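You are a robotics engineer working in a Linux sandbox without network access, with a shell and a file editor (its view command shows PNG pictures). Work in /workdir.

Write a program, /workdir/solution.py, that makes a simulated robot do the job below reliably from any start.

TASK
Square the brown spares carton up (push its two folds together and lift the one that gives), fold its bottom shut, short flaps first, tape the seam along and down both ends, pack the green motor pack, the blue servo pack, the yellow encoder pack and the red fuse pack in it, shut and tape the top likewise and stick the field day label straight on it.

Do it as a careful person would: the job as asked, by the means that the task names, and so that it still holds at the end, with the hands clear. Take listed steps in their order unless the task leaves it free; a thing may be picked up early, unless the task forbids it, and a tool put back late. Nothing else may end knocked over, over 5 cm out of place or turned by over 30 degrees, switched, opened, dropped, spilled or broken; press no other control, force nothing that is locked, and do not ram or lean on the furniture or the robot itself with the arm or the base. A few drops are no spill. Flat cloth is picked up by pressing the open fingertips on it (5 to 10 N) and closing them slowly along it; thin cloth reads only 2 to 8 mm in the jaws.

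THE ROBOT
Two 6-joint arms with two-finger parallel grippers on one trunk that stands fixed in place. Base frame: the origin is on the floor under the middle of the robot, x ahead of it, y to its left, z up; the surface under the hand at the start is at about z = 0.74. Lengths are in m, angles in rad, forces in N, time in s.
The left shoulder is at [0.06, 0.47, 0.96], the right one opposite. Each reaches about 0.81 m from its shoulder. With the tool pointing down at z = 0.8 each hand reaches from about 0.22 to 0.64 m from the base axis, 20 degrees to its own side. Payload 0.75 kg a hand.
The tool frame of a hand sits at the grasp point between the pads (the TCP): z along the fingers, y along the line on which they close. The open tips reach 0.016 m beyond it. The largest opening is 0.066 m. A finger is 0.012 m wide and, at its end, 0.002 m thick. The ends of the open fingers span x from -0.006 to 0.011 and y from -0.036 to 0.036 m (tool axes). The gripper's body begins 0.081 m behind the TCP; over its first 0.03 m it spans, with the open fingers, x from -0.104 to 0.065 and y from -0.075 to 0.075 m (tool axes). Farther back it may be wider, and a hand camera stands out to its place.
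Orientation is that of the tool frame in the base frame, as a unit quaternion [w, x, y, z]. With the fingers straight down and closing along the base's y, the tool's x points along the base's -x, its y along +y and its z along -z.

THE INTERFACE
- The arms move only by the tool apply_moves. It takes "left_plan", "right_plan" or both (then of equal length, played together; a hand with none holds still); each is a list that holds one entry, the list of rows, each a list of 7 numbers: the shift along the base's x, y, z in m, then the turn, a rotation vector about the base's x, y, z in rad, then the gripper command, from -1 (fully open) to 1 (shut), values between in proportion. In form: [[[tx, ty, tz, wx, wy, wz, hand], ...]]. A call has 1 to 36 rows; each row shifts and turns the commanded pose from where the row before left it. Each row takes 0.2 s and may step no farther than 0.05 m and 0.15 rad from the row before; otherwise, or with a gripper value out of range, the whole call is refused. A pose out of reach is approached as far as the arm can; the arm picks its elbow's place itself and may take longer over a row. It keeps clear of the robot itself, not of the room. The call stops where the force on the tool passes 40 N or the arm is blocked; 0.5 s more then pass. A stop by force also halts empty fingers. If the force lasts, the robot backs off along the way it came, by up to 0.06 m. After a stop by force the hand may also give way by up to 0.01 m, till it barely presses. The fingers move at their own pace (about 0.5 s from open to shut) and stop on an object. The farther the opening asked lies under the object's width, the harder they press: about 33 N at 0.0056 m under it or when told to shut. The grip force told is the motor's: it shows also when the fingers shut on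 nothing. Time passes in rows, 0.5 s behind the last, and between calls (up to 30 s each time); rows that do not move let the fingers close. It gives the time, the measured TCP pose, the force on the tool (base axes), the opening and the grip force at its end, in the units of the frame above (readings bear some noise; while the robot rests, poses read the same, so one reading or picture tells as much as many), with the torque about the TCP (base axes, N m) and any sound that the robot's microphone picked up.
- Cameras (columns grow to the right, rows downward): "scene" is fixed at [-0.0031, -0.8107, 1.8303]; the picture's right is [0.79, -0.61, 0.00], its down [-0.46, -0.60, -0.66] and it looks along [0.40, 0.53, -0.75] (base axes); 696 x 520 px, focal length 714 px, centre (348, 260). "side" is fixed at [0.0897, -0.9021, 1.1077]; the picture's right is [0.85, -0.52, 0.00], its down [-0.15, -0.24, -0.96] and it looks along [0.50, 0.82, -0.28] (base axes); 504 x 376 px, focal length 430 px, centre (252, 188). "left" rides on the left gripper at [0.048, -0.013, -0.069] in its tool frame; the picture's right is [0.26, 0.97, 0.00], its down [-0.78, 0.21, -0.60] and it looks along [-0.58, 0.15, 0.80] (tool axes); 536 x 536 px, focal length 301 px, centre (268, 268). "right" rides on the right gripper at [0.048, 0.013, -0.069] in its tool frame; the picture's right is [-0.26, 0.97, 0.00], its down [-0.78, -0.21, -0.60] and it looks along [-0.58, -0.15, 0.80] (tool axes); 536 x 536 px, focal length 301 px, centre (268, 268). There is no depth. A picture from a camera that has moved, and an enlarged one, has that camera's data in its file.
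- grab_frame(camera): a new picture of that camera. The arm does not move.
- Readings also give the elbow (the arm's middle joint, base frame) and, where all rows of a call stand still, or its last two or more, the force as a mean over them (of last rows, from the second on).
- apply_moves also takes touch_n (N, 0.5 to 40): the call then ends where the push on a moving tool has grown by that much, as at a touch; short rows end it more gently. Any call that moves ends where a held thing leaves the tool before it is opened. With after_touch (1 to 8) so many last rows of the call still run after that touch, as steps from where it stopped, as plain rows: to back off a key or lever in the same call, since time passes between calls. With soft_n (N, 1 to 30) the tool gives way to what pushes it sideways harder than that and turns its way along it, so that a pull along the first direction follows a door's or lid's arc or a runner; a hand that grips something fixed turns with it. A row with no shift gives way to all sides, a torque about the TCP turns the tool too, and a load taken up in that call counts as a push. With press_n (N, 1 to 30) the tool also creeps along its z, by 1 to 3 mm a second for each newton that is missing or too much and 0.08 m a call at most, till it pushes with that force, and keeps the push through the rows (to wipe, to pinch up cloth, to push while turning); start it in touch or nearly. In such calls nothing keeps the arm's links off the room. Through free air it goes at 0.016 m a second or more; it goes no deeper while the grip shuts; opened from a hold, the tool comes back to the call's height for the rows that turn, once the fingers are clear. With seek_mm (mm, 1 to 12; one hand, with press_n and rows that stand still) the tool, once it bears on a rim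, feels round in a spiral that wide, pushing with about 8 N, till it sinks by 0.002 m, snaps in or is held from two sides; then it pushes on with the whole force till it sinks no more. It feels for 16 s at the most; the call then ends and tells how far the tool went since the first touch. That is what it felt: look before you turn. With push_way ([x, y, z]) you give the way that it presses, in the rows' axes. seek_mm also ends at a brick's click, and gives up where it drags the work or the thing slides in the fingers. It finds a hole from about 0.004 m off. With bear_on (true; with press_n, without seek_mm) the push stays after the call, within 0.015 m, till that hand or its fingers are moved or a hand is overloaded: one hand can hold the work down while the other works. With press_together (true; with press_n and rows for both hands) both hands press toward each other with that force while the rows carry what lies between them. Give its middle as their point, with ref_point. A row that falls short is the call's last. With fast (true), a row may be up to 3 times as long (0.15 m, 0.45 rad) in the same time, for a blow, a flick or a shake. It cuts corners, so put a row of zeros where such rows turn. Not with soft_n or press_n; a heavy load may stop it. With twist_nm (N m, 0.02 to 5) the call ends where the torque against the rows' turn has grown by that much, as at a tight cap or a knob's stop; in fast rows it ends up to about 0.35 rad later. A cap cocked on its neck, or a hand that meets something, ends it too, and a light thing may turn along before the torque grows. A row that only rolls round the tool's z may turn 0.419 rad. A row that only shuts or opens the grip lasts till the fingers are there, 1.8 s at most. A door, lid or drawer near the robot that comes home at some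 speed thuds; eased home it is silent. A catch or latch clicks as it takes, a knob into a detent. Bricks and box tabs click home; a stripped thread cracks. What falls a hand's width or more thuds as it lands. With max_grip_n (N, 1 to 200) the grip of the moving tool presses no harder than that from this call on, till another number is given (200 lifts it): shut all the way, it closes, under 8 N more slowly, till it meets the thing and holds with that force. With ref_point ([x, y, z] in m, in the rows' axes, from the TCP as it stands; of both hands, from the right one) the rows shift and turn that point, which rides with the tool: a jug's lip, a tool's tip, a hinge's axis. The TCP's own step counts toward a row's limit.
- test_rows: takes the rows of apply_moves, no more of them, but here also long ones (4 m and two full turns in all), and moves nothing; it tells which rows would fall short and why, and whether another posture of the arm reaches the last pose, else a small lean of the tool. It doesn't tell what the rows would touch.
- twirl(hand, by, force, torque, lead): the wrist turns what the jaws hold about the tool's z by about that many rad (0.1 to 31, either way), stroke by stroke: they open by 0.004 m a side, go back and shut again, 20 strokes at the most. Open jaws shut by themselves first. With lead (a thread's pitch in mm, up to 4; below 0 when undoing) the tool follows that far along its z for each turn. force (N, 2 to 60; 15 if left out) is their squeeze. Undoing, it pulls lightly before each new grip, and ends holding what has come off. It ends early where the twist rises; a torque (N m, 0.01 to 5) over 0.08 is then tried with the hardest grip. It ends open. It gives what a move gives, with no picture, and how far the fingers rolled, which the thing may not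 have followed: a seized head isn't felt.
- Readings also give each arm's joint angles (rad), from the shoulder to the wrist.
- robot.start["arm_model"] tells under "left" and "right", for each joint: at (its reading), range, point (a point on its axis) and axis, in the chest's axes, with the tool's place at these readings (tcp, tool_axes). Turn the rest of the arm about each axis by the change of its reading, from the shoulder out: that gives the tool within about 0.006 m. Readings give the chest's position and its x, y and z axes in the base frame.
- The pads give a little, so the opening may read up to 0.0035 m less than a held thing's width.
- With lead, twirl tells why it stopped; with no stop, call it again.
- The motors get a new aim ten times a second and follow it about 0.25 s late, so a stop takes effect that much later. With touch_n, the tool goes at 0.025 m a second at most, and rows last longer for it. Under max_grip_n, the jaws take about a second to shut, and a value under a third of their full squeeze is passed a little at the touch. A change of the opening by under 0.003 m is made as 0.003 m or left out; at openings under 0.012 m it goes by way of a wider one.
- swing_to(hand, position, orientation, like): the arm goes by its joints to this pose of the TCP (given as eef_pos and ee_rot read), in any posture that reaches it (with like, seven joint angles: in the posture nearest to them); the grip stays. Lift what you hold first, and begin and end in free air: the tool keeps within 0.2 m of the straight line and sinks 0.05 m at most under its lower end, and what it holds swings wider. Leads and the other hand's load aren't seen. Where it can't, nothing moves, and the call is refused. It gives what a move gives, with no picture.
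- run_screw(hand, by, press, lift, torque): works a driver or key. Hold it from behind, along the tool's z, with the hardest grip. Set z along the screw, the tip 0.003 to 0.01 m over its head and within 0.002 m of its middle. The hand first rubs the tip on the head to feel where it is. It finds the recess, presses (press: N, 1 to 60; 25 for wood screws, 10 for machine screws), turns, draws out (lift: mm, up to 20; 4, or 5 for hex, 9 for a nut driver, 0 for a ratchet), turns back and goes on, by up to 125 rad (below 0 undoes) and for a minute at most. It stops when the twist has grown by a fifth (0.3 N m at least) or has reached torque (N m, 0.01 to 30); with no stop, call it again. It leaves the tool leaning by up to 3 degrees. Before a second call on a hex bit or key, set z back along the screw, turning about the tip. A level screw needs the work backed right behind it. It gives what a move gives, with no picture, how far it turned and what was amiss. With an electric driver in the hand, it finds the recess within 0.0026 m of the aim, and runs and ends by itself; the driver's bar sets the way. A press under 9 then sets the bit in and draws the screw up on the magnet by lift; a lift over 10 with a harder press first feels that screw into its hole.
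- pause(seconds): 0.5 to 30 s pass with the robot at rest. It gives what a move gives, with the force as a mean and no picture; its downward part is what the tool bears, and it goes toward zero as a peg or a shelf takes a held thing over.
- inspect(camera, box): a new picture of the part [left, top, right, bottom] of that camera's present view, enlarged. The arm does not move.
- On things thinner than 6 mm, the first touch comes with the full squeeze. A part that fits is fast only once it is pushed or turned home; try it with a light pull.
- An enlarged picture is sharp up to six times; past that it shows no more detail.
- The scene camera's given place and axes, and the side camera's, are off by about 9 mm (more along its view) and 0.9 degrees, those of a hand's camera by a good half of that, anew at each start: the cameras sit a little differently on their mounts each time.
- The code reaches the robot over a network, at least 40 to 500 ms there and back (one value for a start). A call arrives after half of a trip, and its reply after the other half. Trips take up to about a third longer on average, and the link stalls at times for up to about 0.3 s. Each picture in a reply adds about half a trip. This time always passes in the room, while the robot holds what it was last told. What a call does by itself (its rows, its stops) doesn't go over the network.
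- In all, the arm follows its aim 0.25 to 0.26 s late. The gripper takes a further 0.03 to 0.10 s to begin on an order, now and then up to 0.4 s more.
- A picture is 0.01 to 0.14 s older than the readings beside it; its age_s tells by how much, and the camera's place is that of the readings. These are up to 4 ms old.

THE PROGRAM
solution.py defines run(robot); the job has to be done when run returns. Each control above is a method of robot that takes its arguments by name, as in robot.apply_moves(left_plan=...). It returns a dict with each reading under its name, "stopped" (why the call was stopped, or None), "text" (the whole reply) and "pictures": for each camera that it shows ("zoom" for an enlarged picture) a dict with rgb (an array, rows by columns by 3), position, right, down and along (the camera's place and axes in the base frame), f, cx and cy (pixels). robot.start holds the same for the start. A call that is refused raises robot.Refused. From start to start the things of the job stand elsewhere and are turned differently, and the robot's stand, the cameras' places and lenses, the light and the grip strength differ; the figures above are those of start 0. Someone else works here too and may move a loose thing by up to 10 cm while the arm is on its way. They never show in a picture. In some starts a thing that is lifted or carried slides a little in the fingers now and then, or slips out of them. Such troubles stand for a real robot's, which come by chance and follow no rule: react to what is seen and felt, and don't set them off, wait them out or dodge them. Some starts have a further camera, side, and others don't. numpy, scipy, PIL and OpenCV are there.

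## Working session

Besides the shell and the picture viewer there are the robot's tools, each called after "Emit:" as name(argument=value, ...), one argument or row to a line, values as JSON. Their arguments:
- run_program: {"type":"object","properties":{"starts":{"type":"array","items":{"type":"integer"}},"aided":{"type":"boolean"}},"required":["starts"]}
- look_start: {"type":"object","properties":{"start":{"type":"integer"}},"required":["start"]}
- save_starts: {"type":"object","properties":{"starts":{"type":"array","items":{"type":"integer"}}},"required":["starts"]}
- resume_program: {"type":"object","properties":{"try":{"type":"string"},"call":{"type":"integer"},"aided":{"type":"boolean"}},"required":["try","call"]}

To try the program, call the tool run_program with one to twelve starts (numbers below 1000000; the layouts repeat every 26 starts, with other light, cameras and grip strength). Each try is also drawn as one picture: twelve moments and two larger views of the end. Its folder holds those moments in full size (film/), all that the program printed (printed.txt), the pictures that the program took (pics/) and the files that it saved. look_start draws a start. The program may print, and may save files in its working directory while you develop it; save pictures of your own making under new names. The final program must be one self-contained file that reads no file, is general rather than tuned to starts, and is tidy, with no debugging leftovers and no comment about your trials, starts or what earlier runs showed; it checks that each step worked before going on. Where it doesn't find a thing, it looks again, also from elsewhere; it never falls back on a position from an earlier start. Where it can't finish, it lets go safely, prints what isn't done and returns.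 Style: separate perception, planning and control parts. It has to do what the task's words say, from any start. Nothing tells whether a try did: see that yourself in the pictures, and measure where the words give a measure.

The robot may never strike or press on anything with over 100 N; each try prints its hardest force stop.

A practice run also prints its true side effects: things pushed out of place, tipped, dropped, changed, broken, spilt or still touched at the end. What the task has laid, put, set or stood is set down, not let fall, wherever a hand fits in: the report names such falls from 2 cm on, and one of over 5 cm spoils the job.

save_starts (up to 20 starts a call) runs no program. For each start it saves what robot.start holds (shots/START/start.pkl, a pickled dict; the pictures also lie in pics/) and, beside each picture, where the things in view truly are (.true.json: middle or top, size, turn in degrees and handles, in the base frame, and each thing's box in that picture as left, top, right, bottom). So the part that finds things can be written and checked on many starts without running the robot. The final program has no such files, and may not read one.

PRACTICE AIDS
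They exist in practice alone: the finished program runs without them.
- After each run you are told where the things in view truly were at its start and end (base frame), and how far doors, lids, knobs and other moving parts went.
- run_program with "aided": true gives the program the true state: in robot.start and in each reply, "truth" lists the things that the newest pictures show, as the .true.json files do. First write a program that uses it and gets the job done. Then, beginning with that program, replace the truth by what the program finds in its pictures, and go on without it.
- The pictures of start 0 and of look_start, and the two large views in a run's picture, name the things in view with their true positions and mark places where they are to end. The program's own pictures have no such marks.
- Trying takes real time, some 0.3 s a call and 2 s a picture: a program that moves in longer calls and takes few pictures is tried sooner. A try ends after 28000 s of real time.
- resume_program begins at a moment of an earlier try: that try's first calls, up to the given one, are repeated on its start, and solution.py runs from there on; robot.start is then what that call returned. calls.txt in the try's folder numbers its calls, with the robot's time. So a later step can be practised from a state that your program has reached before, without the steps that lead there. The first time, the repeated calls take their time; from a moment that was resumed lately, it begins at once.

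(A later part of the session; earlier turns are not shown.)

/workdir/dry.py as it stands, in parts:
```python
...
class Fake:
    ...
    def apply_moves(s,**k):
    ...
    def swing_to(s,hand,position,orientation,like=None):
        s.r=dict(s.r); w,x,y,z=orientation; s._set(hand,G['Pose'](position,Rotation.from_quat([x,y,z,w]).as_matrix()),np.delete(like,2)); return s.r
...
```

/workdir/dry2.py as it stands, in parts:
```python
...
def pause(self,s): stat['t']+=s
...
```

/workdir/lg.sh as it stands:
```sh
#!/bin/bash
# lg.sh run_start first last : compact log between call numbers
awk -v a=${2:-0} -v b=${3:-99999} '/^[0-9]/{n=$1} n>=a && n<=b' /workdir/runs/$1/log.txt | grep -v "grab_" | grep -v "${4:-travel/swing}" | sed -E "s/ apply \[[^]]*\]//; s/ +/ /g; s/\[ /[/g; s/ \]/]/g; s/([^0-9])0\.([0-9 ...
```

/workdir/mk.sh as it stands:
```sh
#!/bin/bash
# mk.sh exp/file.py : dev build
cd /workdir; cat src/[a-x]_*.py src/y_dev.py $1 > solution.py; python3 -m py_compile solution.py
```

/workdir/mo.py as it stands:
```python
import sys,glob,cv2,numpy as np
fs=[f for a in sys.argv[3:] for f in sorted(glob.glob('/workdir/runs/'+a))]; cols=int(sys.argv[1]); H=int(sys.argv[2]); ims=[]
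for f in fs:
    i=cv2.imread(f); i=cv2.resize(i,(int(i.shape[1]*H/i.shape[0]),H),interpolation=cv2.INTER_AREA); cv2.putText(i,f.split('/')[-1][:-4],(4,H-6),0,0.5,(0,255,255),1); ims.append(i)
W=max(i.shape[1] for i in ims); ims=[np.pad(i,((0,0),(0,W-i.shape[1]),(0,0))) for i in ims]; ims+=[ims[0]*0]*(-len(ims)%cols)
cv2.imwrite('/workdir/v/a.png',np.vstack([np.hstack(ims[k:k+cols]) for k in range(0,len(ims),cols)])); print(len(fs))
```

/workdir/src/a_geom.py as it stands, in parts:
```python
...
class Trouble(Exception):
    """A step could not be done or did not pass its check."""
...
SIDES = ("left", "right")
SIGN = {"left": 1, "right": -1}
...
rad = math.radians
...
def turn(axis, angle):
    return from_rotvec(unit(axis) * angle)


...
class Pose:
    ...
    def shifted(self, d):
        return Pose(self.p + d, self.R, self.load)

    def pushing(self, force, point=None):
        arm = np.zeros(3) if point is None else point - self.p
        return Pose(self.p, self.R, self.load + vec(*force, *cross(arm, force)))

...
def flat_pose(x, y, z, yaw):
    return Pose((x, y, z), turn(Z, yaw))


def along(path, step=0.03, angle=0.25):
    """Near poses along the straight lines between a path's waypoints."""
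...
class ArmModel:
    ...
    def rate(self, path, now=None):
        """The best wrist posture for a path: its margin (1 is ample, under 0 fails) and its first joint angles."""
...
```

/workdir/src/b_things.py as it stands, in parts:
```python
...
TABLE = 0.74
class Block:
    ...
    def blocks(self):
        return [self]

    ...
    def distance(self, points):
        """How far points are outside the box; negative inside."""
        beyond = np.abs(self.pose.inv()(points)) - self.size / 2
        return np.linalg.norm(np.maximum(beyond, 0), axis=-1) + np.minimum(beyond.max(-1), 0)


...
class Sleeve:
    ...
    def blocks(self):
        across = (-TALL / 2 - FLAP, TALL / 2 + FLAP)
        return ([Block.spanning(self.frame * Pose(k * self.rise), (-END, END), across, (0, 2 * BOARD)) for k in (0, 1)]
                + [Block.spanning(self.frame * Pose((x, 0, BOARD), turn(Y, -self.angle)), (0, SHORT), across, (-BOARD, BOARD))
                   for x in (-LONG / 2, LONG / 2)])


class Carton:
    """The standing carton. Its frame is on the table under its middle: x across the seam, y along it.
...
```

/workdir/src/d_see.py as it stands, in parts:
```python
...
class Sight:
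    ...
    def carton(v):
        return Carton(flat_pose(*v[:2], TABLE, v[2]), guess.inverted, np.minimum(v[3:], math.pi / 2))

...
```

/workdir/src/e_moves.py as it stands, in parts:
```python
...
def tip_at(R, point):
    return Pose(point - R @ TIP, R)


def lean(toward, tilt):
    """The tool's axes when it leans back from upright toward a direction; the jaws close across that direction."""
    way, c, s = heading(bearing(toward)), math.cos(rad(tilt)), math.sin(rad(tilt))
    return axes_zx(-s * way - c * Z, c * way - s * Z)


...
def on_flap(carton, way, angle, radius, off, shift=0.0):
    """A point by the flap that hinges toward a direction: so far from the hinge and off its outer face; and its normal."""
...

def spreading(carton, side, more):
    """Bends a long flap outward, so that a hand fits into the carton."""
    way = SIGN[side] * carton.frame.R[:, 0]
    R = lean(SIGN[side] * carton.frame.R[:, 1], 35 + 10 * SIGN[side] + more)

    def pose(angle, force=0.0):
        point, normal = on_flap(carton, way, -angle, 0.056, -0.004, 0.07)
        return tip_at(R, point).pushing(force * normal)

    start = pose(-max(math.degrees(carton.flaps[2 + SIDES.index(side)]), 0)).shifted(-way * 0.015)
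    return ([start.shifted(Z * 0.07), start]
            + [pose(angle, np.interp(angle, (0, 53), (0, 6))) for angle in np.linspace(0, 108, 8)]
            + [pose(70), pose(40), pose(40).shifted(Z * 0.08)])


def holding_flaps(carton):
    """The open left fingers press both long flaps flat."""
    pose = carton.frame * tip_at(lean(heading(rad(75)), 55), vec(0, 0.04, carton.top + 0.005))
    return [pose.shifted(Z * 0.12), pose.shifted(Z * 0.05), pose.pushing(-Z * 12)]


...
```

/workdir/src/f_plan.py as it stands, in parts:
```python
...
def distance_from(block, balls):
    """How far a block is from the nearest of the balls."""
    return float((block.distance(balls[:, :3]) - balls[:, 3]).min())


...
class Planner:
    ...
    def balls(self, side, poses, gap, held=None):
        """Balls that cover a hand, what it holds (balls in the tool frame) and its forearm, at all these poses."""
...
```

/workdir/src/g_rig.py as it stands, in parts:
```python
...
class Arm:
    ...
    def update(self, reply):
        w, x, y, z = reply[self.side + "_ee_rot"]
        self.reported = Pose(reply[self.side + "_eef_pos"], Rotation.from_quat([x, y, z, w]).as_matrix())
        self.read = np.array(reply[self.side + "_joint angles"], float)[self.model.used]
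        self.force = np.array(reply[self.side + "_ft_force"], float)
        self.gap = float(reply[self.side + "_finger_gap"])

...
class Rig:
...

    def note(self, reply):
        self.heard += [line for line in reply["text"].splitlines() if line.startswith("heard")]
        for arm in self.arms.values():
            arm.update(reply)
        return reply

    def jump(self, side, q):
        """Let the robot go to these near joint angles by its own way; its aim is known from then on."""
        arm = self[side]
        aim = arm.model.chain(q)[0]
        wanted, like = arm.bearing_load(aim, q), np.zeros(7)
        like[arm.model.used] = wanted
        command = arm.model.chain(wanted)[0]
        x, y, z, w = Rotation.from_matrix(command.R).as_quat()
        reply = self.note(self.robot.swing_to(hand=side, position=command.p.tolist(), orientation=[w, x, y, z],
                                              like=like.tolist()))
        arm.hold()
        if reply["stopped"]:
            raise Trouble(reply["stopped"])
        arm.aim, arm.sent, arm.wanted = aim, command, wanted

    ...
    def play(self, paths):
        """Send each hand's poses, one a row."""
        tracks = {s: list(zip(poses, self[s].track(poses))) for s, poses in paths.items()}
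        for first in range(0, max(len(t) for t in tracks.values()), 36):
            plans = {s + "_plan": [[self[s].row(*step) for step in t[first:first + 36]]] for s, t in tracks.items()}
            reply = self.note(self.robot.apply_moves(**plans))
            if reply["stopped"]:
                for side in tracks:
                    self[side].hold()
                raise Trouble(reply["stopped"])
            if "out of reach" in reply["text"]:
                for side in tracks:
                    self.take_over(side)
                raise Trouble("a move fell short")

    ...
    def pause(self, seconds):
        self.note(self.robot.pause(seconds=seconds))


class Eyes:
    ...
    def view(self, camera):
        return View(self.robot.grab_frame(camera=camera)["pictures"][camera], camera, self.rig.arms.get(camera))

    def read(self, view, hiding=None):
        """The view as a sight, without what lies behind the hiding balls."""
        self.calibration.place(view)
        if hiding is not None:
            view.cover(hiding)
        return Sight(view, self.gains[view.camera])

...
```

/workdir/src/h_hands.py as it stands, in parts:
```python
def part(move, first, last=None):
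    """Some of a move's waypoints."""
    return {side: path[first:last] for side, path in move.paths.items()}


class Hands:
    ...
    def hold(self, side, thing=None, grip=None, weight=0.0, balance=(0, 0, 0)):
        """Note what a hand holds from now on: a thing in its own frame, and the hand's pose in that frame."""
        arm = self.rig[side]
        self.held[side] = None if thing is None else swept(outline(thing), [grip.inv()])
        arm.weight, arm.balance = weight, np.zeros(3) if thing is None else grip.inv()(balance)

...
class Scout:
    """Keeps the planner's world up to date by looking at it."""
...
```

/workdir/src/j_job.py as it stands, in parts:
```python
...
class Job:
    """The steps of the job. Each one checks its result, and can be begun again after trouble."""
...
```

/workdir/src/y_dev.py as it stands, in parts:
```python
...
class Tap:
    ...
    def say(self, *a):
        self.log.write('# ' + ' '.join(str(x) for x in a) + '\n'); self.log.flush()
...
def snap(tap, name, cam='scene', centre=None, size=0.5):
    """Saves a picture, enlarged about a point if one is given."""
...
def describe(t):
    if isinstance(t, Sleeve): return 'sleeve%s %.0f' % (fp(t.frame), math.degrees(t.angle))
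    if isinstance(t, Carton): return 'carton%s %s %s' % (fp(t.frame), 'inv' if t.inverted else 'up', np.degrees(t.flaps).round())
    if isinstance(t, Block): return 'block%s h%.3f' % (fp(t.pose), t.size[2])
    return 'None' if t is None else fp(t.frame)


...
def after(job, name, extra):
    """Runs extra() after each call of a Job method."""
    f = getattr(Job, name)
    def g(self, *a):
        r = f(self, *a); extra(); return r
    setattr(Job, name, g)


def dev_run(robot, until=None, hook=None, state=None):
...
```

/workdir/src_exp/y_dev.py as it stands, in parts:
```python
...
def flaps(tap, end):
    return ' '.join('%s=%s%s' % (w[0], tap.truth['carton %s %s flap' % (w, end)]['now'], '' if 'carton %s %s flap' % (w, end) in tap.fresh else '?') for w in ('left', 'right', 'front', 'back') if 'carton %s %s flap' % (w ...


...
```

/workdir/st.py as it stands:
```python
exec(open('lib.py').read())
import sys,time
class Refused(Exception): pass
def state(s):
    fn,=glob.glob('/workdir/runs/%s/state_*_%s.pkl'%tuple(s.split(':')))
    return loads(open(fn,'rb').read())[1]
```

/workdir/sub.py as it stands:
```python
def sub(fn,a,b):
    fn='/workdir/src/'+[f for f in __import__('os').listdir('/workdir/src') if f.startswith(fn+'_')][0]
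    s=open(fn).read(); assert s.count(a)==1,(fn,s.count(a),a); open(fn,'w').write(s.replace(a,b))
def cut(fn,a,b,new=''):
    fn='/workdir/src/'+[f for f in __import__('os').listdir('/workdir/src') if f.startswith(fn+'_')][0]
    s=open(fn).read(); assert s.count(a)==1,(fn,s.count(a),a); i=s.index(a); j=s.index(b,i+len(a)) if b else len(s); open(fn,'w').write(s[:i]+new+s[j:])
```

View /workdir/v/a.png

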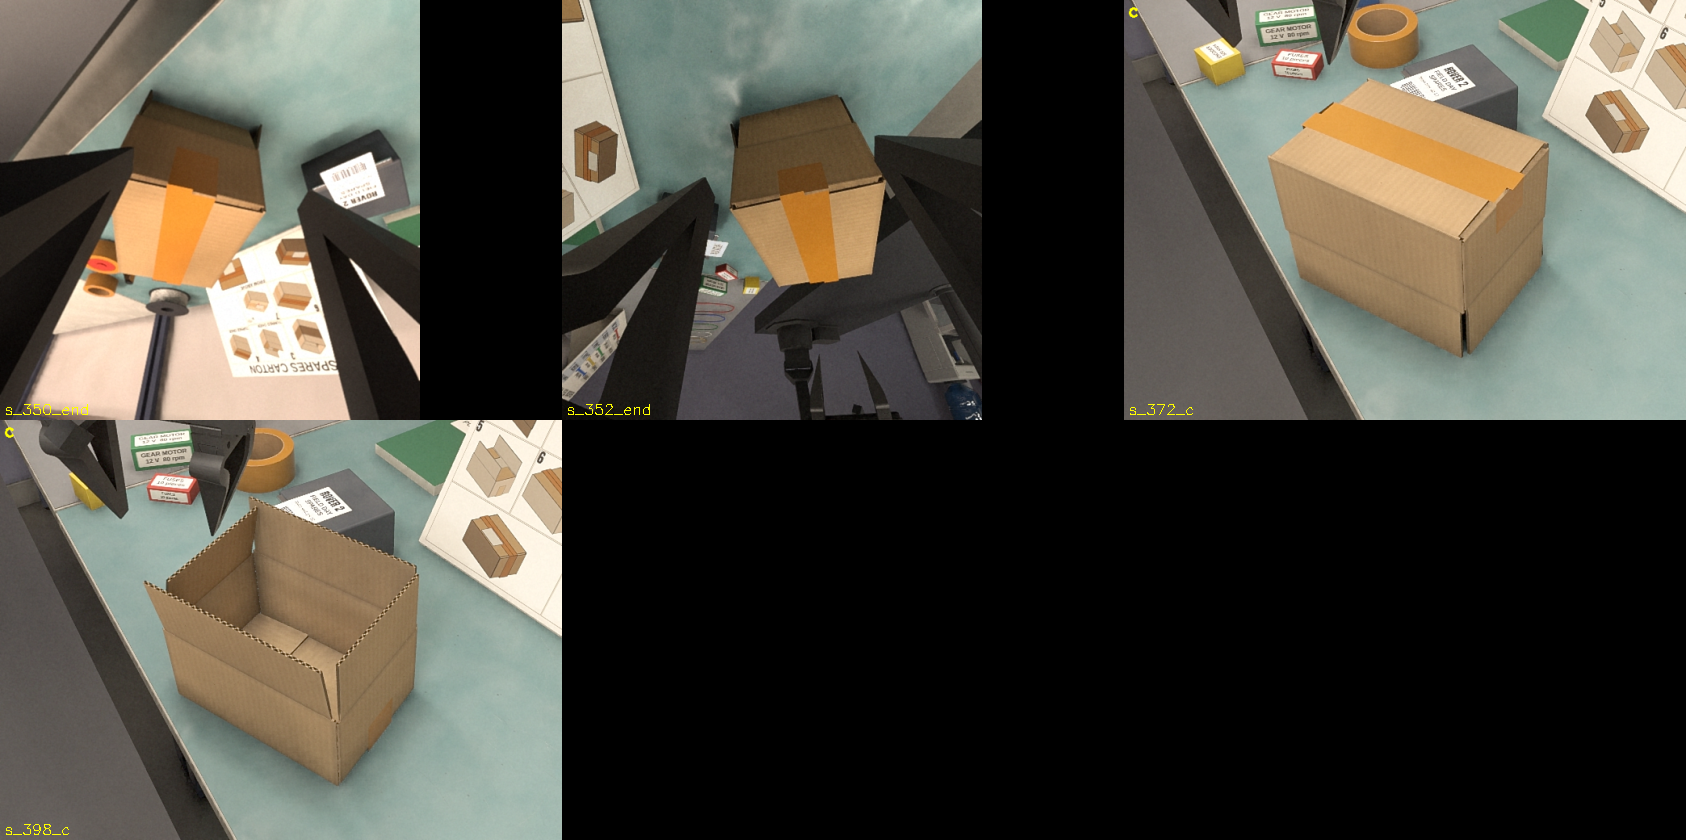

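```bash
cd /workdir && cat /tmp/dry.out; cat > t31.py <<'E'
exec(open('st.py').read())
J=state('076_start8:398'); P=J.planner
def spreading2(carton, side, tilt, shift, flip, radius=0.056, az=0):
    way = SIGN[side] * carton.frame.R[:, 0]
    R = lean(turn(Z,rad(az))@(SIGN[side] * carton.frame.R[:, 1]), tilt) @ turn(Z, math.pi*flip)
    def pose(angle, force=0.0):
        point, normal = on_flap(carton, way, -angle, radius, -0.004, shift)
        return tip_at(R, point).pushing(force * normal)
    start = pose(0).shifted(-way * 0.015)
    return ([start.shifted(Z * 0.07), start] + [pose(a) for a in np.linspace(0, 108, 8)] + [pose(70), pose(40), pose(40).shifted(Z * 0.08)])
for W in ((0.37,-0.2,25),(0.42,-0.18,30)):
  for side,tilts,shifts in (('left',(30,35,40,45),(0.07,0.05,0.02)),('right',(10,25),(0.07,0.03,0.0))):
    for flip in (0,1):
      for tilt in tilts:
        o=''
        for shift in shifts:
            cs=[Carton(flat_pose(W[0],W[1],TABLE,rad(W[2])),False,np.radians((l,l,0,0))) for l in (0,13)]
            path=spreading2(cs[0],side,tilt,shift,flip); b=P.balls(side,along(path,0.005),0)
            o+=' | s%.2f m%.2f c %s'%(shift,P.models[side].rate(path)[0],[round(1000*min(distance_from(k,b) for k in c.blocks()[1:3])) for c in cs])
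        print(W,side,'flip',flip,'tilt',tilt,o)
E
python3 t31.py
```

```text
0 ok 930 101 (-0.005, ['fold', 'bend']) (np.float64(0.25), ['tape', 'run_tape']) lrllllllll cpu14
2 ok 945 104 (-0.005, ['fold', 'bend']) (np.float64(0.26), ['run_tape', 'reach']) lrllllllll cpu27
3 ok 977 117 (-0.005, ['fold', 'bend']) (np.float64(0.27), ['tape', 'run_tape']) lrllllll cpu38
5 ok 974 108 (-0.005, ['fold', 'bend']) (np.float64(0.27), ['tape', 'run_tape']) lrllllllll cpu22
8 ok 1010 124 (-0.005, ['fold', 'bend']) (np.float64(0.21), ['tape', 'run_tape']) lrllll cpu69
9 making room: there is no room to turn the flat carton ['make_room', 'way'] 8 0 (1,) (0,) lr cpu4
11 ok 872 97 (-0.005, ['fold', 'bend']) (np.float64(0.33), ['tape', 'run_tape']) lrllllllll cpu32
12 ok 922 99 (-0.005, ['fold', 'bend']) (np.float64(0.27), ['tape', 'run_tape']) lrllllll cpu17
13 ok 1072 126 (-0.005, ['fold', 'bend']) (np.float64(0.25), ['tape', 'run_tape']) lrllllll cpu39
17 ok 977 114 (-0.005, ['fold', 'bend']) (np.float64(0.27), ['tape', 'run_tape']) lrllllllll cpu31
20 ok 912 101 (-0.005, ['fold', 'bend']) (np.float64(0.27), ['tape', 'run_tape']) lrllllllll cpu17
24 ok 986 115 (-0.006, ['fold', 'bend']) (np.float64(0.26), ['take_gun', 'reach']) lrllllll cpu51
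(0.37, -0.2, 25) left flip 0 tilt 30  | s0.07 m-1.00 c [-6, 8] | s0.05 m-1.02 c [-7, -6] | s0.02 m-1.05 c [17, 3]
(0.37, -0.2, 25) left flip 0 tilt 35  | s0.07 m0.52 c [-2, 6] | s0.05 m-1.00 c [-14, -4] | s0.02 m-1.03 c [7, -7]
(0.37, -0.2, 25) left flip 0 tilt 40  | s0.07 m1.23 c [4, 4] | s0.05 m0.48 c [-16, 1] | s0.02 m-1.01 c [-1, -16]
(0.37, -0.2, 25) left flip 0 tilt 45  | s0.07 m1.44 c [5, 3] | s0.05 m1.15 c [-9, 7] | s0.02 m0.02 c [-9, -21]
(0.37, -0.2, 25) left flip 1 tilt 30  | s0.07 m-1.00 c [-4, 3] | s0.05 m-1.01 c [-11, -6] | s0.02 m-1.04 c [12, -2]
(0.37, -0.2, 25) left flip 1 tilt 35  | s0.07 m-0.06 c [1, 1] | s0.05 m-1.00 c [-16, -2] | s0.02 m-1.02 c [3, -11]
(0.37, -0.2, 25) left flip 1 tilt 40  | s0.07 m0.06 c [4, 0] | s0.05 m-0.02 c [-12, 4] | s0.02 m-1.01 c [-5, -20]
(0.37, -0.2, 25) left flip 1 tilt 45  | s0.07 m0.23 c [0, -1] | s0.05 m0.13 c [-5, 4] | s0.02 m-0.01 c [-12, -19]
(0.37, -0.2, 25) right flip 0 tilt 10  | s0.07 m3.12 c [34, 18] | s0.03 m3.14 c [62, 56] | s0.00 m3.18 c [47, 38]
(0.37, -0.2, 25) right flip 0 tilt 25  | s0.07 m2.88 c [37, 20] | s0.03 m3.13 c [51, 41] | s0.00 m3.25 c [32, 29]
(0.37, -0.2, 25) right flip 1 tilt 10  | s0.07 m3.10 c [34, 20] | s0.03 m3.12 c [47, 42] | s0.00 m3.17 c [39, 41]
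(0.37, -0.2, 25) right flip 1 tilt 25  | s0.07 m2.88 c [38, 21] | s0.03 m3.13 c [27, 28] | s0.00 m3.24 c [31, 25]
(0.42, -0.18, 30) left flip 0 tilt 30  | s0.07 m-1.00 c [-6, 8] | s0.05 m-1.02 c [-7, -6] | s0.02 m-1.05 c [17, 3]
(0.42, -0.18, 30) left flip 0 tilt 35  | s0.07 m0.42 c [-2, 6] | s0.05 m-1.00 c [-14, -4] | s0.02 m-1.03 c [7, -7]
(0.42, -0.18, 30) left flip 0 tilt 40  | s0.07 m1.13 c [4, 4] | s0.05 m0.38 c [-16, 1] | s0.02 m-1.01 c [-1, -16]
(0.42, -0.18, 30) left flip 0 tilt 45  | s0.07 m1.43 c [5, 3] | s0.05 m1.05 c [-9, 7] | s0.02 m-1.00 c [-9, -21]
(0.42, -0.18, 30) left flip 1 tilt 30  | s0.07 m-1.00 c [-4, 3] | s0.05 m-1.02 c [-11, -6] | s0.02 m-1.04 c [12, -2]
(0.42, -0.18, 30) left flip 1 tilt 35  | s0.07 m-0.19 c [1, 1] | s0.05 m-1.00 c [-16, -2] | s0.02 m-1.03 c [3, -11]
(0.42, -0.18, 30) left flip 1 tilt 40  | s0.07 m-0.10 c [4, 0] | s0.05 m-0.16 c [-12, 4] | s0.02 m-1.01 c [-5, -20]
(0.42, -0.18, 30) left flip 1 tilt 45  | s0.07 m0.04 c [0, -1] | s0.05 m-0.04 c [-5, 4] | s0.02 m-0.16 c [-12, -19]
(0.42, -0.18, 30) right flip 0 tilt 10  | s0.07 m3.52 c [34, 18] | s0.03 m3.56 c [62, 56] | s0.00 m3.60 c [47, 38]
(0.42, -0.18, 30) right flip 0 tilt 25  | s0.07 m3.51 c [37, 20] | s0.03 m3.73 c [51, 41] | s0.00 m3.91 c [32, 29]
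(0.42, -0.18, 30) right flip 1 tilt 10  | s0.07 m3.51 c [34, 20] | s0.03 m3.55 c [47, 42] | s0.00 m3.60 c [39, 41]
(0.42, -0.18, 30) right flip 1 tilt 25  | s0.07 m3.51 c [38, 21] | s0.03 m3.73 c [27, 28] | s0.00 m3.91 c [31, 25]
```

```bash
cd /workdir && cat > t31.py <<'E'
exec(open('st.py').read())
J=state('076_start8:398'); P=J.planner
def spreading2(carton, side, tilts, shifts):
    way = SIGN[side] * carton.frame.R[:, 0]
    def pose(angle, force=0.0):
        point, normal = on_flap(carton, way, -angle, np.interp(angle,(0,35,70),(0.058,0.066,0.056)), -0.004, np.interp(angle,(20,70),shifts))
        return tip_at(lean(SIGN[side] * carton.frame.R[:, 1], np.interp(angle,(20,70),tilts)), point).pushing(force * normal)
    start = pose(0).shifted(-way * 0.015)
    return ([start] + [pose(a) for a in np.linspace(0, 108, 8)])
W=(0.37,-0.2,25); side='left'
for tilts,shifts in (((45,45),(0.07,0.07)),((38,45),(0.07,0.07)),((38,50),(0.07,0.07)),((38,45),(0.07,0.08)),((38,45),(0.065,0.085)),((40,45),(0.06,0.08)),((36,45),(0.075,0.075))):
  for l in (0,13):
    c=Carton(flat_pose(W[0],W[1],TABLE,rad(W[2])),False,np.radians((l,l,0,0)))
    path=spreading2(c,side,tilts,shifts); o=[]
    for p in path:
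        b=P.balls(side,[p],0); d=c.blocks()[1].distance(b[:,:3])-b[:,3]; o.append('%d(%d)'%(round(1000*d.min()),d.argmin()))
    print(tilts,shifts,l,'m%.2f'%P.models[side].rate(path)[0],' '.join(o))
E
python3 t31.py; python3 mo.py 2 520 "076_start8/film/1[01]*"
```

```text
(45, 45) (0.07, 0.07) 0 m1.44 8(2) 8(6) 10(6) 16(6) 19(7) 17(7) 20(7) 13(8) 11(8)
(45, 45) (0.07, 0.07) 13 m1.44 4(1) 4(5) 8(5) 16(6) 21(6) 23(7) 24(7) 25(7) 23(7)
(38, 45) (0.07, 0.07) 0 m1.44 13(2) 13(6) 15(6) 19(6) 21(7) 18(7) 20(7) 13(8) 11(8)
(38, 45) (0.07, 0.07) 13 m1.44 6(5) 6(5) 10(5) 17(6) 21(6) 23(7) 24(7) 25(7) 23(7)
(38, 50) (0.07, 0.07) 0 m0.86 13(2) 13(6) 15(6) 19(6) 19(7) 17(7) 20(7) 18(8) 18(8)
(38, 50) (0.07, 0.07) 13 m0.86 6(5) 6(5) 10(5) 17(6) 21(6) 24(7) 26(7) 27(7) 24(7)
(38, 45) (0.07, 0.08) 0 m1.31 13(2) 13(6) 15(6) 18(6) 21(7) 19(7) 22(7) 23(8) 21(8)
(38, 45) (0.07, 0.08) 13 m1.31 6(5) 6(5) 10(5) 17(6) 22(6) 27(6) 30(7) 30(7) 27(7)
(38, 45) (0.065, 0.085) 0 m1.25 16(2) 16(6) 18(6) 19(6) 21(7) 20(7) 24(7) 26(7) 25(7)
(38, 45) (0.065, 0.085) 13 m1.25 11(2) 11(6) 13(6) 17(6) 22(6) 28(6) 32(6) 32(7) 29(7)
(40, 45) (0.06, 0.08) 0 m1.31 18(2) 18(6) 19(6) 21(6) 20(7) 19(7) 22(7) 23(8) 21(8)
(40, 45) (0.06, 0.08) 13 m1.31 11(6) 11(6) 13(6) 17(6) 21(6) 27(7) 30(7) 30(7) 27(7)
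(36, 45) (0.075, 0.075) 0 m1.37 12(2) 12(6) 14(6) 18(6) 22(7) 19(7) 21(7) 18(8) 16(8)
(36, 45) (0.075, 0.075) 13 m1.37 3(5) 3(5) 8(5) 18(6) 22(6) 26(7) 27(7) 27(7) 24(7)
2
```

View /workdir/v/a.png

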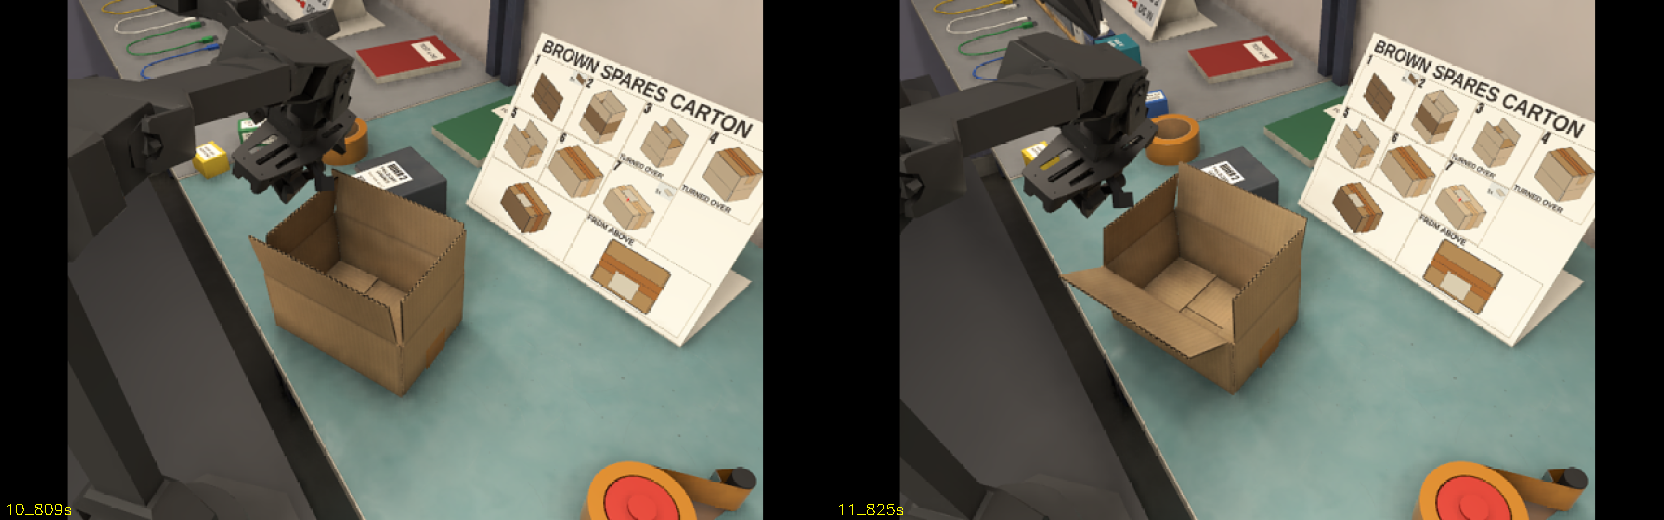

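```bash
cd /workdir && python3 - <<'E'
from sub import *
cut('e','def spreading(','def holding_flaps','''def spreading(carton, side, more):
    """Bends a long flap outward, so that a hand fits into the carton. The hand keeps high till it is past the short flap."""
    way = SIGN[side] * carton.frame.R[:, 0]

    def pose(angle, force=0.0):
        done = np.interp(angle, (20, 70), (0, 1))
        point, normal = on_flap(carton, way, -angle, np.interp(angle, (0, 35, 70), (0.056, 0.064, 0.056)), -0.004,
                                0.06 + 0.02 * done)
        R = lean(SIGN[side] * carton.frame.R[:, 1], (40 + 5 * done if side == "left" else 25) + more)
        return tip_at(R, point).pushing(force * normal)

    start = pose(-max(math.degrees(carton.flaps[2 + SIDES.index(side)]), 0)).shifted(-way * 0.015)
    return ([start.shifted(Z * 0.07), start]
            + [pose(angle, np.interp(angle, (0, 40), (1.5, 6))) for angle in np.linspace(0, 108, 8)]
            + [pose(70), pose(40), pose(40).shifted(Z * 0.08)])


''')
sub('g','''    def note(self, reply):
        self.heard += [line for line in reply["text"].splitlines() if line.startswith("heard")]
        for arm in self.arms.values():
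            arm.update(reply)
        return reply
''','''    def note(self, reply, sides):
        """Take in the reply to a call in which these hands took part."""
        self.heard += [line for line in reply["text"].splitlines() if line.startswith("heard")]
        for arm in self.arms.values():
            arm.update(reply)
        if reply["stopped"]:
            for side in sides:
                self[side].hold()
            raise Trouble(reply["stopped"])
        return reply
''')
sub('g','''        reply = self.note(self.robot.swing_to(hand=side, position=command.p.tolist(), orientation=[w, x, y, z],
                                              like=like.tolist()))
        arm.hold()
        if reply["stopped"]:
            raise Trouble(reply["stopped"])
''','''        self.note(self.robot.swing_to(hand=side, position=command.p.tolist(), orientation=[w, x, y, z], like=like.tolist()),
                  [side])
        arm.hold()
''')
sub('g','''            reply = self.note(self.robot.apply_moves(**plans))
            if reply["stopped"]:
                for side in tracks:
                    self[side].hold()
                raise Trouble(reply["stopped"])
            if "out of reach" in reply["text"]:
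''','''            if "out of reach" in self.note(self.robot.apply_moves(**plans), tracks)["text"]:
''')
sub('g','self.note(self.robot.pause(seconds=seconds))','self.note(self.robot.pause(seconds=seconds), SIDES)')
E
cat > exp/r.py <<'E'
def hook(job,tap):
    after(job,'meet',lambda: tap.say('met',describe(job.carton),job.rig['right'].force))
    for n in ('bend','pack','label'): after(job,n,lambda: snap(tap,'c','scene',job.carton.frame((0,0,0.1)),0.5))
    f=Scout.look_at_end
    def g(self,side):
        s=f(self,side); cv2.imwrite('s_%03d_end.png'%tap.n,s.view.rgb[...,::-1]); return s
    Scout.look_at_end=g
    Job.attempt=lambda self,w,step: (step(),True)[1]
def run(robot):
    try: dev_run(robot, hook=hook, state='076_start8:398')
    except Trouble as e: print('TROUBLE',e,[f.name for f in traceback.extract_tb(e.__traceback__)][3:]); snap(TAP,'fail','scene')
E
./mk.sh exp/r.py
```

```text
(no output)
```

Emit:
resume_program(
  try="076_start8",
  call=398,
  aided=true,
)

```text
start 8: the program ran to its end; ended at 847 s after 28 calls; force stops 0; side effects: none; picture: runs/077_start8/film.png
truly, at the start (base frame, m): brown spares carton middle [0.383, -0.287, 0.742], turned -7.0 degrees; green motor pack middle [0.329, 0.038, 0.76], turned -167.0 degrees; brown spares carton inside top [0.377, -0.331, 0.818], turned -7.0 degrees; blue servo pack middle [0.58, -0.101, 0.757], turned 53.0 degrees; yellow encoder pack middle [0.421, -0.121, 0.759], turned 109.0 degrees; red fuse pack middle [0.402, 0.117, 0.752], turned 161.0 degrees; field day label middle [0.501, 0.013, 0.815], turned -90.0 degrees; brown spares carton left bottom flap middle [0.337, -0.367, 0.748], turned to 0.0 degrees (shut 90.0, open 0.0); brown spares carton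 front bottom flap middle [0.371, -0.375, 0.742], turned to 0.0 degrees (shut 90.0, open 0.0); brown spares carton left wall middle [0.348, -0.282, 0.748], turned to 2.0 degrees (shut 90.0, open 0.0); brown spares carton back bottom flap middle [0.52, -0.394, 0.751], turned to 0.0 degrees (shut 90.0, open 0.0); brown spares carton back wall middle [0.532, -0.306, 0.751], turned to 178.0 degrees (shut 90.0, open 0.0); brown spares carton left top flap middle [0.359, -0.198, 0.748], turned to 0.0 degrees (shut 90.0, open 0.0); brown spares carton right bottom flap middle [0.555, -0.395, 0.744], turned to -0.0 degrees (shut 90.0, open 0.0); brown spares carton front top flap middle [0.394, -0.199, 0.742], turned to 0.0 degrees (shut 90.0, open 0.0); red tape gun middle [0.433, -0.629, 0.769], turned 15.0 degrees
truly, at the end (base frame, m): brown spares carton middle [0.429, -0.145, 0.792], turned -69.0 degrees; green motor pack middle [0.432, 0.412, 0.76], turned -19.0 degrees; brown spares carton inside top [0.357, -0.172, 0.748], turned -69.0 degrees; blue servo pack middle [0.556, 0.387, 0.757], turned 171.0 degrees; yellow encoder pack middle [0.296, 0.302, 0.759], turned 100.0 degrees; red fuse pack middle [0.395, 0.244, 0.752], turned -42.0 degrees; field day label middle [0.501, 0.013, 0.815], turned -90.0 degrees; parcel tape roll middle [0.53, 0.23, 0.764], turned 90.0 degrees; brown spares carton back top flap middle [0.255, -0.217, 0.858], turned to -66.4 degrees (shut 90.0, open 0.0); brown spares carton right top flap middle [0.398, -0.28, 0.877], turned to -0.1 degrees (shut 90.0, open 0.0); brown spares carton left top flap middle [0.322, -0.079, 0.876], turned to 13.7 degrees (shut 90.0, open 0.0); brown spares carton back wall middle [0.287, -0.205,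 0.792], turned to 92.5 degrees (shut 90.0, open 0.0); label feeder middle [0.538, 0.013, 0.777], turned -90.0 degrees; brown spares carton right wall middle [0.397, -0.28, 0.792], turned to 87.5 degrees (shut 90.0, open 0.0); brown spares carton front top flap middle [0.463, -0.132, 0.854], turned to -72.7 degrees (shut 90.0, open 0.0); brown spares carton back bottom flap middle [0.323, -0.191, 0.742], turned to 90.1 degrees (shut 90.0, open 0.0)
truly, parts that move: brown spares carton left bottom flap turns from 90 (shut) to 0 (open) degrees: 0 at the start, 0 to 90.9 on the way, 89.8 at the end; brown spares carton front bottom flap turns from 90 (shut) to 0 (open) degrees: 0 at the start, 0 to 90.3 on the way, 90.2 at the end; brown spares carton left wall turns from 90 (shut) to 0 (open) degrees: 2 at the start, 2 to 87.6 on the way, 87.5 at the end; brown spares carton back bottom flap turns from 90 (shut) to 0 (open) degrees: 0 at the start, 0 to 90.4 on the way, 90.1 at the end; brown spares carton back wall turns from 90 (shut) to 0 (open) degrees: 178 at the start, 92.5 to 178 on the way, 92.5 at the end; brown spares carton left top flap turns from 90 (shut) to 0 (open) degrees: 0 at the start, 0 to 13.8 on the way, 13.7 at the end; brown spares carton right bottom flap turns from 90 (shut) to 0 (open) degrees: -0 at the start, -0 to 93 on the way, 89.8 at the end; brown spares carton front top flap turns from 90 (shut) to 0 (open) degrees: 0 at the start, -125.5 to 0.3 on the way, -72.7 at the end
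TROUBLE the jaws missed the green pack ['g', 'pack', 'hand_over', 'take']
```

```bash
cd /workdir && W=190 ./lg.sh 077_start8 398 900 "travel/swing\|travel/set_jaws\|settle\|inspe"; python3 mo.py 4 360 "077_start8/s_*"
```

```text
406 811s g/bend/reach |l p[.398 -.112 .918] e[1 0 5] f[0 -1 2] g0 |r p[.297 -.17 .914] e[-1 0 -1] f[1 0 2] g0
409 817s spread/g/bend |l p[.453 -.057 .828] e[-4 5 -15] f[3 -1 5] g0 |r p[.225 -.185 .842] e[2 -4 -4] f[0 -2 7] g0
410 pause {'seconds': 3} 821s g/bend/pause |l p[.452 -.057 .827] e[-5 5 -16] f[3 -1 4] g0 |r p[.224 -.185 .842] e[2 -4 -4] f[0 -1 5] g0
411 824s spread/g/bend |l p[.445 -.081 .983] e[-1 0 -5] f[0 0 -3] g0 |r p[.246 -.186 .989] e[3 -1 -1] f[0 0 -3] g0
# find_carton carton(.361 -.178 21.0) up [27. 1. -69. -69.] .1s TRUE in [.357, -.172, .748] y-69.0 tNone bt=-66 bw=92 fb=90 ft=-72 lb=89 lt=13 lw=87 rt=0 rw=87
# STEP 8 packing the green pack 418
# find_pack green block(.426 .338 -19.8) h.040 .2s 
422 841s hand_over/take/reach |l p[.422 .34 .81] e[-1 1 0] f[1 0 1] g66
423 843s pack/hand_over/take |l p[.426 .338 .78] e[0 1 -1] f[-2 1 0] g66
424 845s hand_over/take/set_jaws |l p[.428 .338 .78] e[2 0 0] f[-2 1 2] g34
425 846s hand_over/take/set_jaws |l p[.428 .337 .78] e[2 -1 0] f[-3 1 1] g66
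# TROUBLE the jaws missed the green pack
2
```

View /workdir/v/a.png

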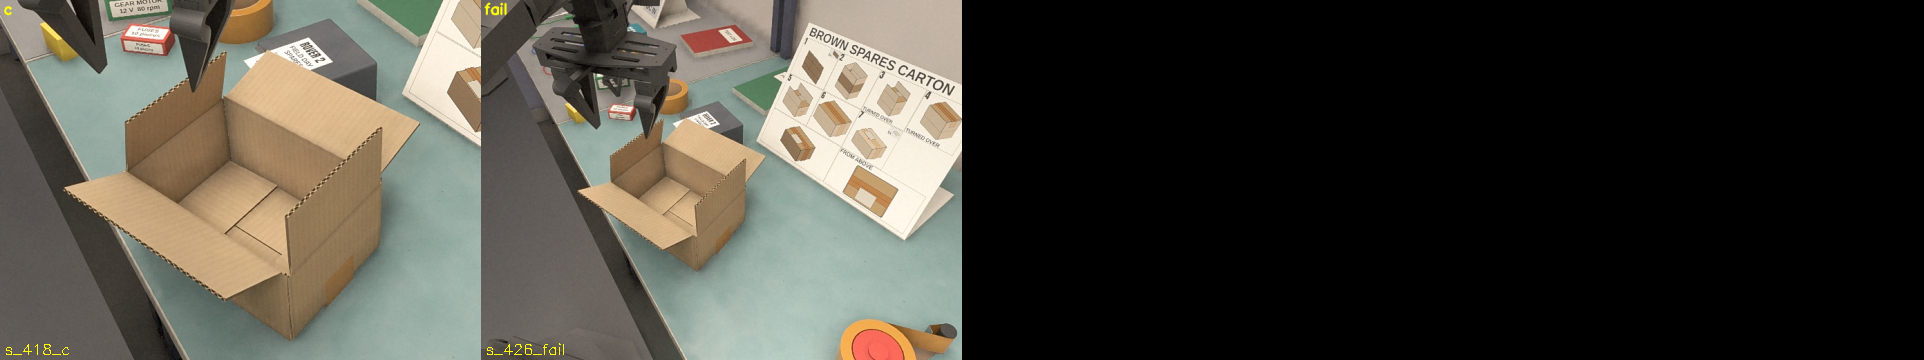

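```bash
cd /workdir && python3 - <<'E'
from sub import *
sub('e','''        done = np.interp(angle, (20, 70), (0, 1))
        point, normal = on_flap(carton, way, -angle, np.interp(angle, (0, 35, 70), (0.056, 0.064, 0.056)), -0.004,
                                0.06 + 0.02 * done)
        R = lean(SIGN[side] * carton.frame.R[:, 1], (40 + 5 * done if side == "left" else 25) + more)
        return tip_at(R, point).pushing(force * normal)
''','''        point, normal = on_flap(carton, way, -angle, np.interp(angle, (0, 35, 70), (0.056, 0.064, 0.056)), -0.004, 0.065)
        tilt = np.interp(angle, (20, 70), (39, 49)) if side == "left" else 25
        return tip_at(lean(SIGN[side] * carton.frame.R[:, 1], tilt + more), point).pushing(force * normal)
''')
E
cat > exp/r.py <<'E'
def hook(job,tap):
    after(job,'meet',lambda: tap.say('met',describe(job.carton),job.rig['right'].force))
    for n in ('bend','pack','label'): after(job,n,lambda: snap(tap,'c','scene',job.carton.frame((0,0,0.1)),0.5))
    f=Scout.look_at_end
    def g(self,side):
        s=f(self,side); cv2.imwrite('s_%03d_end.png'%tap.n,s.view.rgb[...,::-1]); return s
    Scout.look_at_end=g
    r=Job.recover; n=[0]
    def rec(self):
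        snap(tap,'fail','scene'); n[0]+=1
        if n[0]>3: raise SystemExit
        r(self)
    Job.recover=rec
def run(robot):
    try: dev_run(robot, hook=hook, state='076_start8:398')
    except SystemExit: pass
E
./mk.sh exp/r.py
```

```text
(no output)
```

Emit:
resume_program(
  try="076_start8",
  call=398,
  aided=true,
)

```text
start 8: the program ran to its end; ended at 1218 s after 252 calls; force stops 2, the hardest at 55 N; side effects: sp carton left top is still touched; picture: runs/078_start8/film.png
truly, at the start (base frame, m): brown spares carton middle [0.383, -0.287, 0.742], turned -7.0 degrees; green motor pack middle [0.329, 0.038, 0.76], turned -167.0 degrees; brown spares carton inside top [0.377, -0.331, 0.818], turned -7.0 degrees; blue servo pack middle [0.58, -0.101, 0.757], turned 53.0 degrees; yellow encoder pack middle [0.421, -0.121, 0.759], turned 109.0 degrees; red fuse pack middle [0.402, 0.117, 0.752], turned 161.0 degrees; field day label middle [0.501, 0.013, 0.815], turned -90.0 degrees; brown spares carton left bottom flap middle [0.337, -0.367, 0.748], turned to 0.0 degrees (shut 90.0, open 0.0); brown spares carton front bottom flap middle [0.371, -0.375, 0.742], turned to 0.0 degrees (shut 90.0, open 0.0); brown spares carton left wall middle [0.348, -0.282, 0.748], turned to 2.0 degrees (shut 90.0, open 0.0); brown spares carton back bottom flap middle [0.52, -0.394, 0.751], turned to 0.0 degrees (shut 90.0, open 0.0); brown spares carton back wall middle [0.532, -0.306, 0.751], turned to 178.0 degrees (shut 90.0, open 0.0); brown spares carton left top flap middle [0.359, -0.198, 0.748], turned to 0.0 degrees (shut 90.0, open 0.0); brown spares carton right bottom flap middle [0.555, -0.395, 0.744], turned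 to -0.0 degrees (shut 90.0, open 0.0); brown spares carton front top flap middle [0.394, -0.199, 0.742], turned to 0.0 degrees (shut 90.0, open 0.0); red tape gun middle [0.433, -0.629, 0.769], turned 15.0 degrees
truly, at the end (base frame, m): brown spares carton middle [0.415, -0.096, 0.792], turned -70.0 degrees; green motor pack middle [0.376, -0.114, 0.767], turned -70.0 degrees; blue servo pack middle [0.316, -0.14, 0.762], turned 109.0 degrees; yellow encoder pack middle [0.312, -0.136, 0.798], turned 19.0 degrees; red fuse pack middle [0.379, -0.11, 0.799], turned -160.0 degrees; field day label middle [0.501, 0.013, 0.815], turned -90.0 degrees; brown spares carton left top flap middle [0.32, -0.054, 0.834], turned to 98.2 degrees (shut 90.0, open 0.0); brown spares carton left wall middle [0.306, -0.019, 0.792], turned to 87.5 degrees (shut 90.0, open 0.0); brown spares carton right top flap middle [0.38, -0.225, 0.877], turned to 7.5 degrees (shut 90.0, open 0.0); brown spares carton right wall middle [0.381, -0.23, 0.792], turned to 87.5 degrees (shut 90.0, open 0.0); brown spares carton left bottom flap middle [0.321, -0.054, 0.745], turned to 89.7 degrees (shut 90.0, open 0.0); brown spares carton right bottom flap middle [0.367, -0.194, 0.745], turned to 89.7 degrees (shut 90.0, open 0.0); brown spares carton back wall middle [0.273, -0.153, 0.792], turned to 92.5 degrees (shut 90.0, open 0.0); brown spares carton back top flap middle [0.24, -0.164, 0.859], turned to -65.5 degrees (shut 90.0, open 0.0); brown spares carton front top flap middle [0.449, -0.083, 0.855], turned to -72.3 degrees (shut 90.0, open 0.0); brown spares carton front bottom flap middle [0.379, -0.108, 0.742], turned to 90.0 degrees (shut 90.0, open 0.0)
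truly, parts that move: brown spares carton left bottom flap turns from 90 (shut) to 0 (open) degrees: 0 at the start, 0 to 89.9 on the way, 89.7 at the end; brown spares carton front bottom flap turns from 90 (shut) to 0 (open) degrees: 0 at the start, 0 to 90.2 on the way, 90 at the end; brown spares carton left wall turns from 90 (shut) to 0 (open) degrees: 2 at the start, 2 to 87.5 on the way, 87.5 at the end; brown spares carton back bottom flap turns from 90 (shut) to 0 (open) degrees: 0 at the start, 0 to 90.2 on the way, 90 at the end; brown spares carton back wall turns from 90 (shut) to 0 (open) degrees: 178 at the start, 92.5 to 178 on the way, 92.5 at the end; brown spares carton left top flap turns from 90 (shut) to 0 (open) degrees: 0 at the start, 0 to 131.5 on the way, 98.2 at the end; brown spares carton right bottom flap turns from 90 (shut) to 0 (open) degrees: -0 at the start, -0 to 89.9 on the way, 89.7 at the end; brown spares carton front top flap turns from 90 (shut) to 0 (open) degrees: 0 at the start, -125.4 to 0.3 on the way, -72.3 at the end
Trouble in packing the green pack: the jaws missed the green pack.
Trouble in folding its top shut: stopped in row 21 (right hand): the force on the tool passed its limit at 55 N (the readings are from after the stop); the commanded pose is now the measured one.
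Trouble in folding its top shut: stopped in row 20 (right hand): the force on the tool passed its limit at 47 N (the readings are from after the stop); the commanded pose is now the measured one.
Trouble in folding its top shut: a hand is held up on its way.
```

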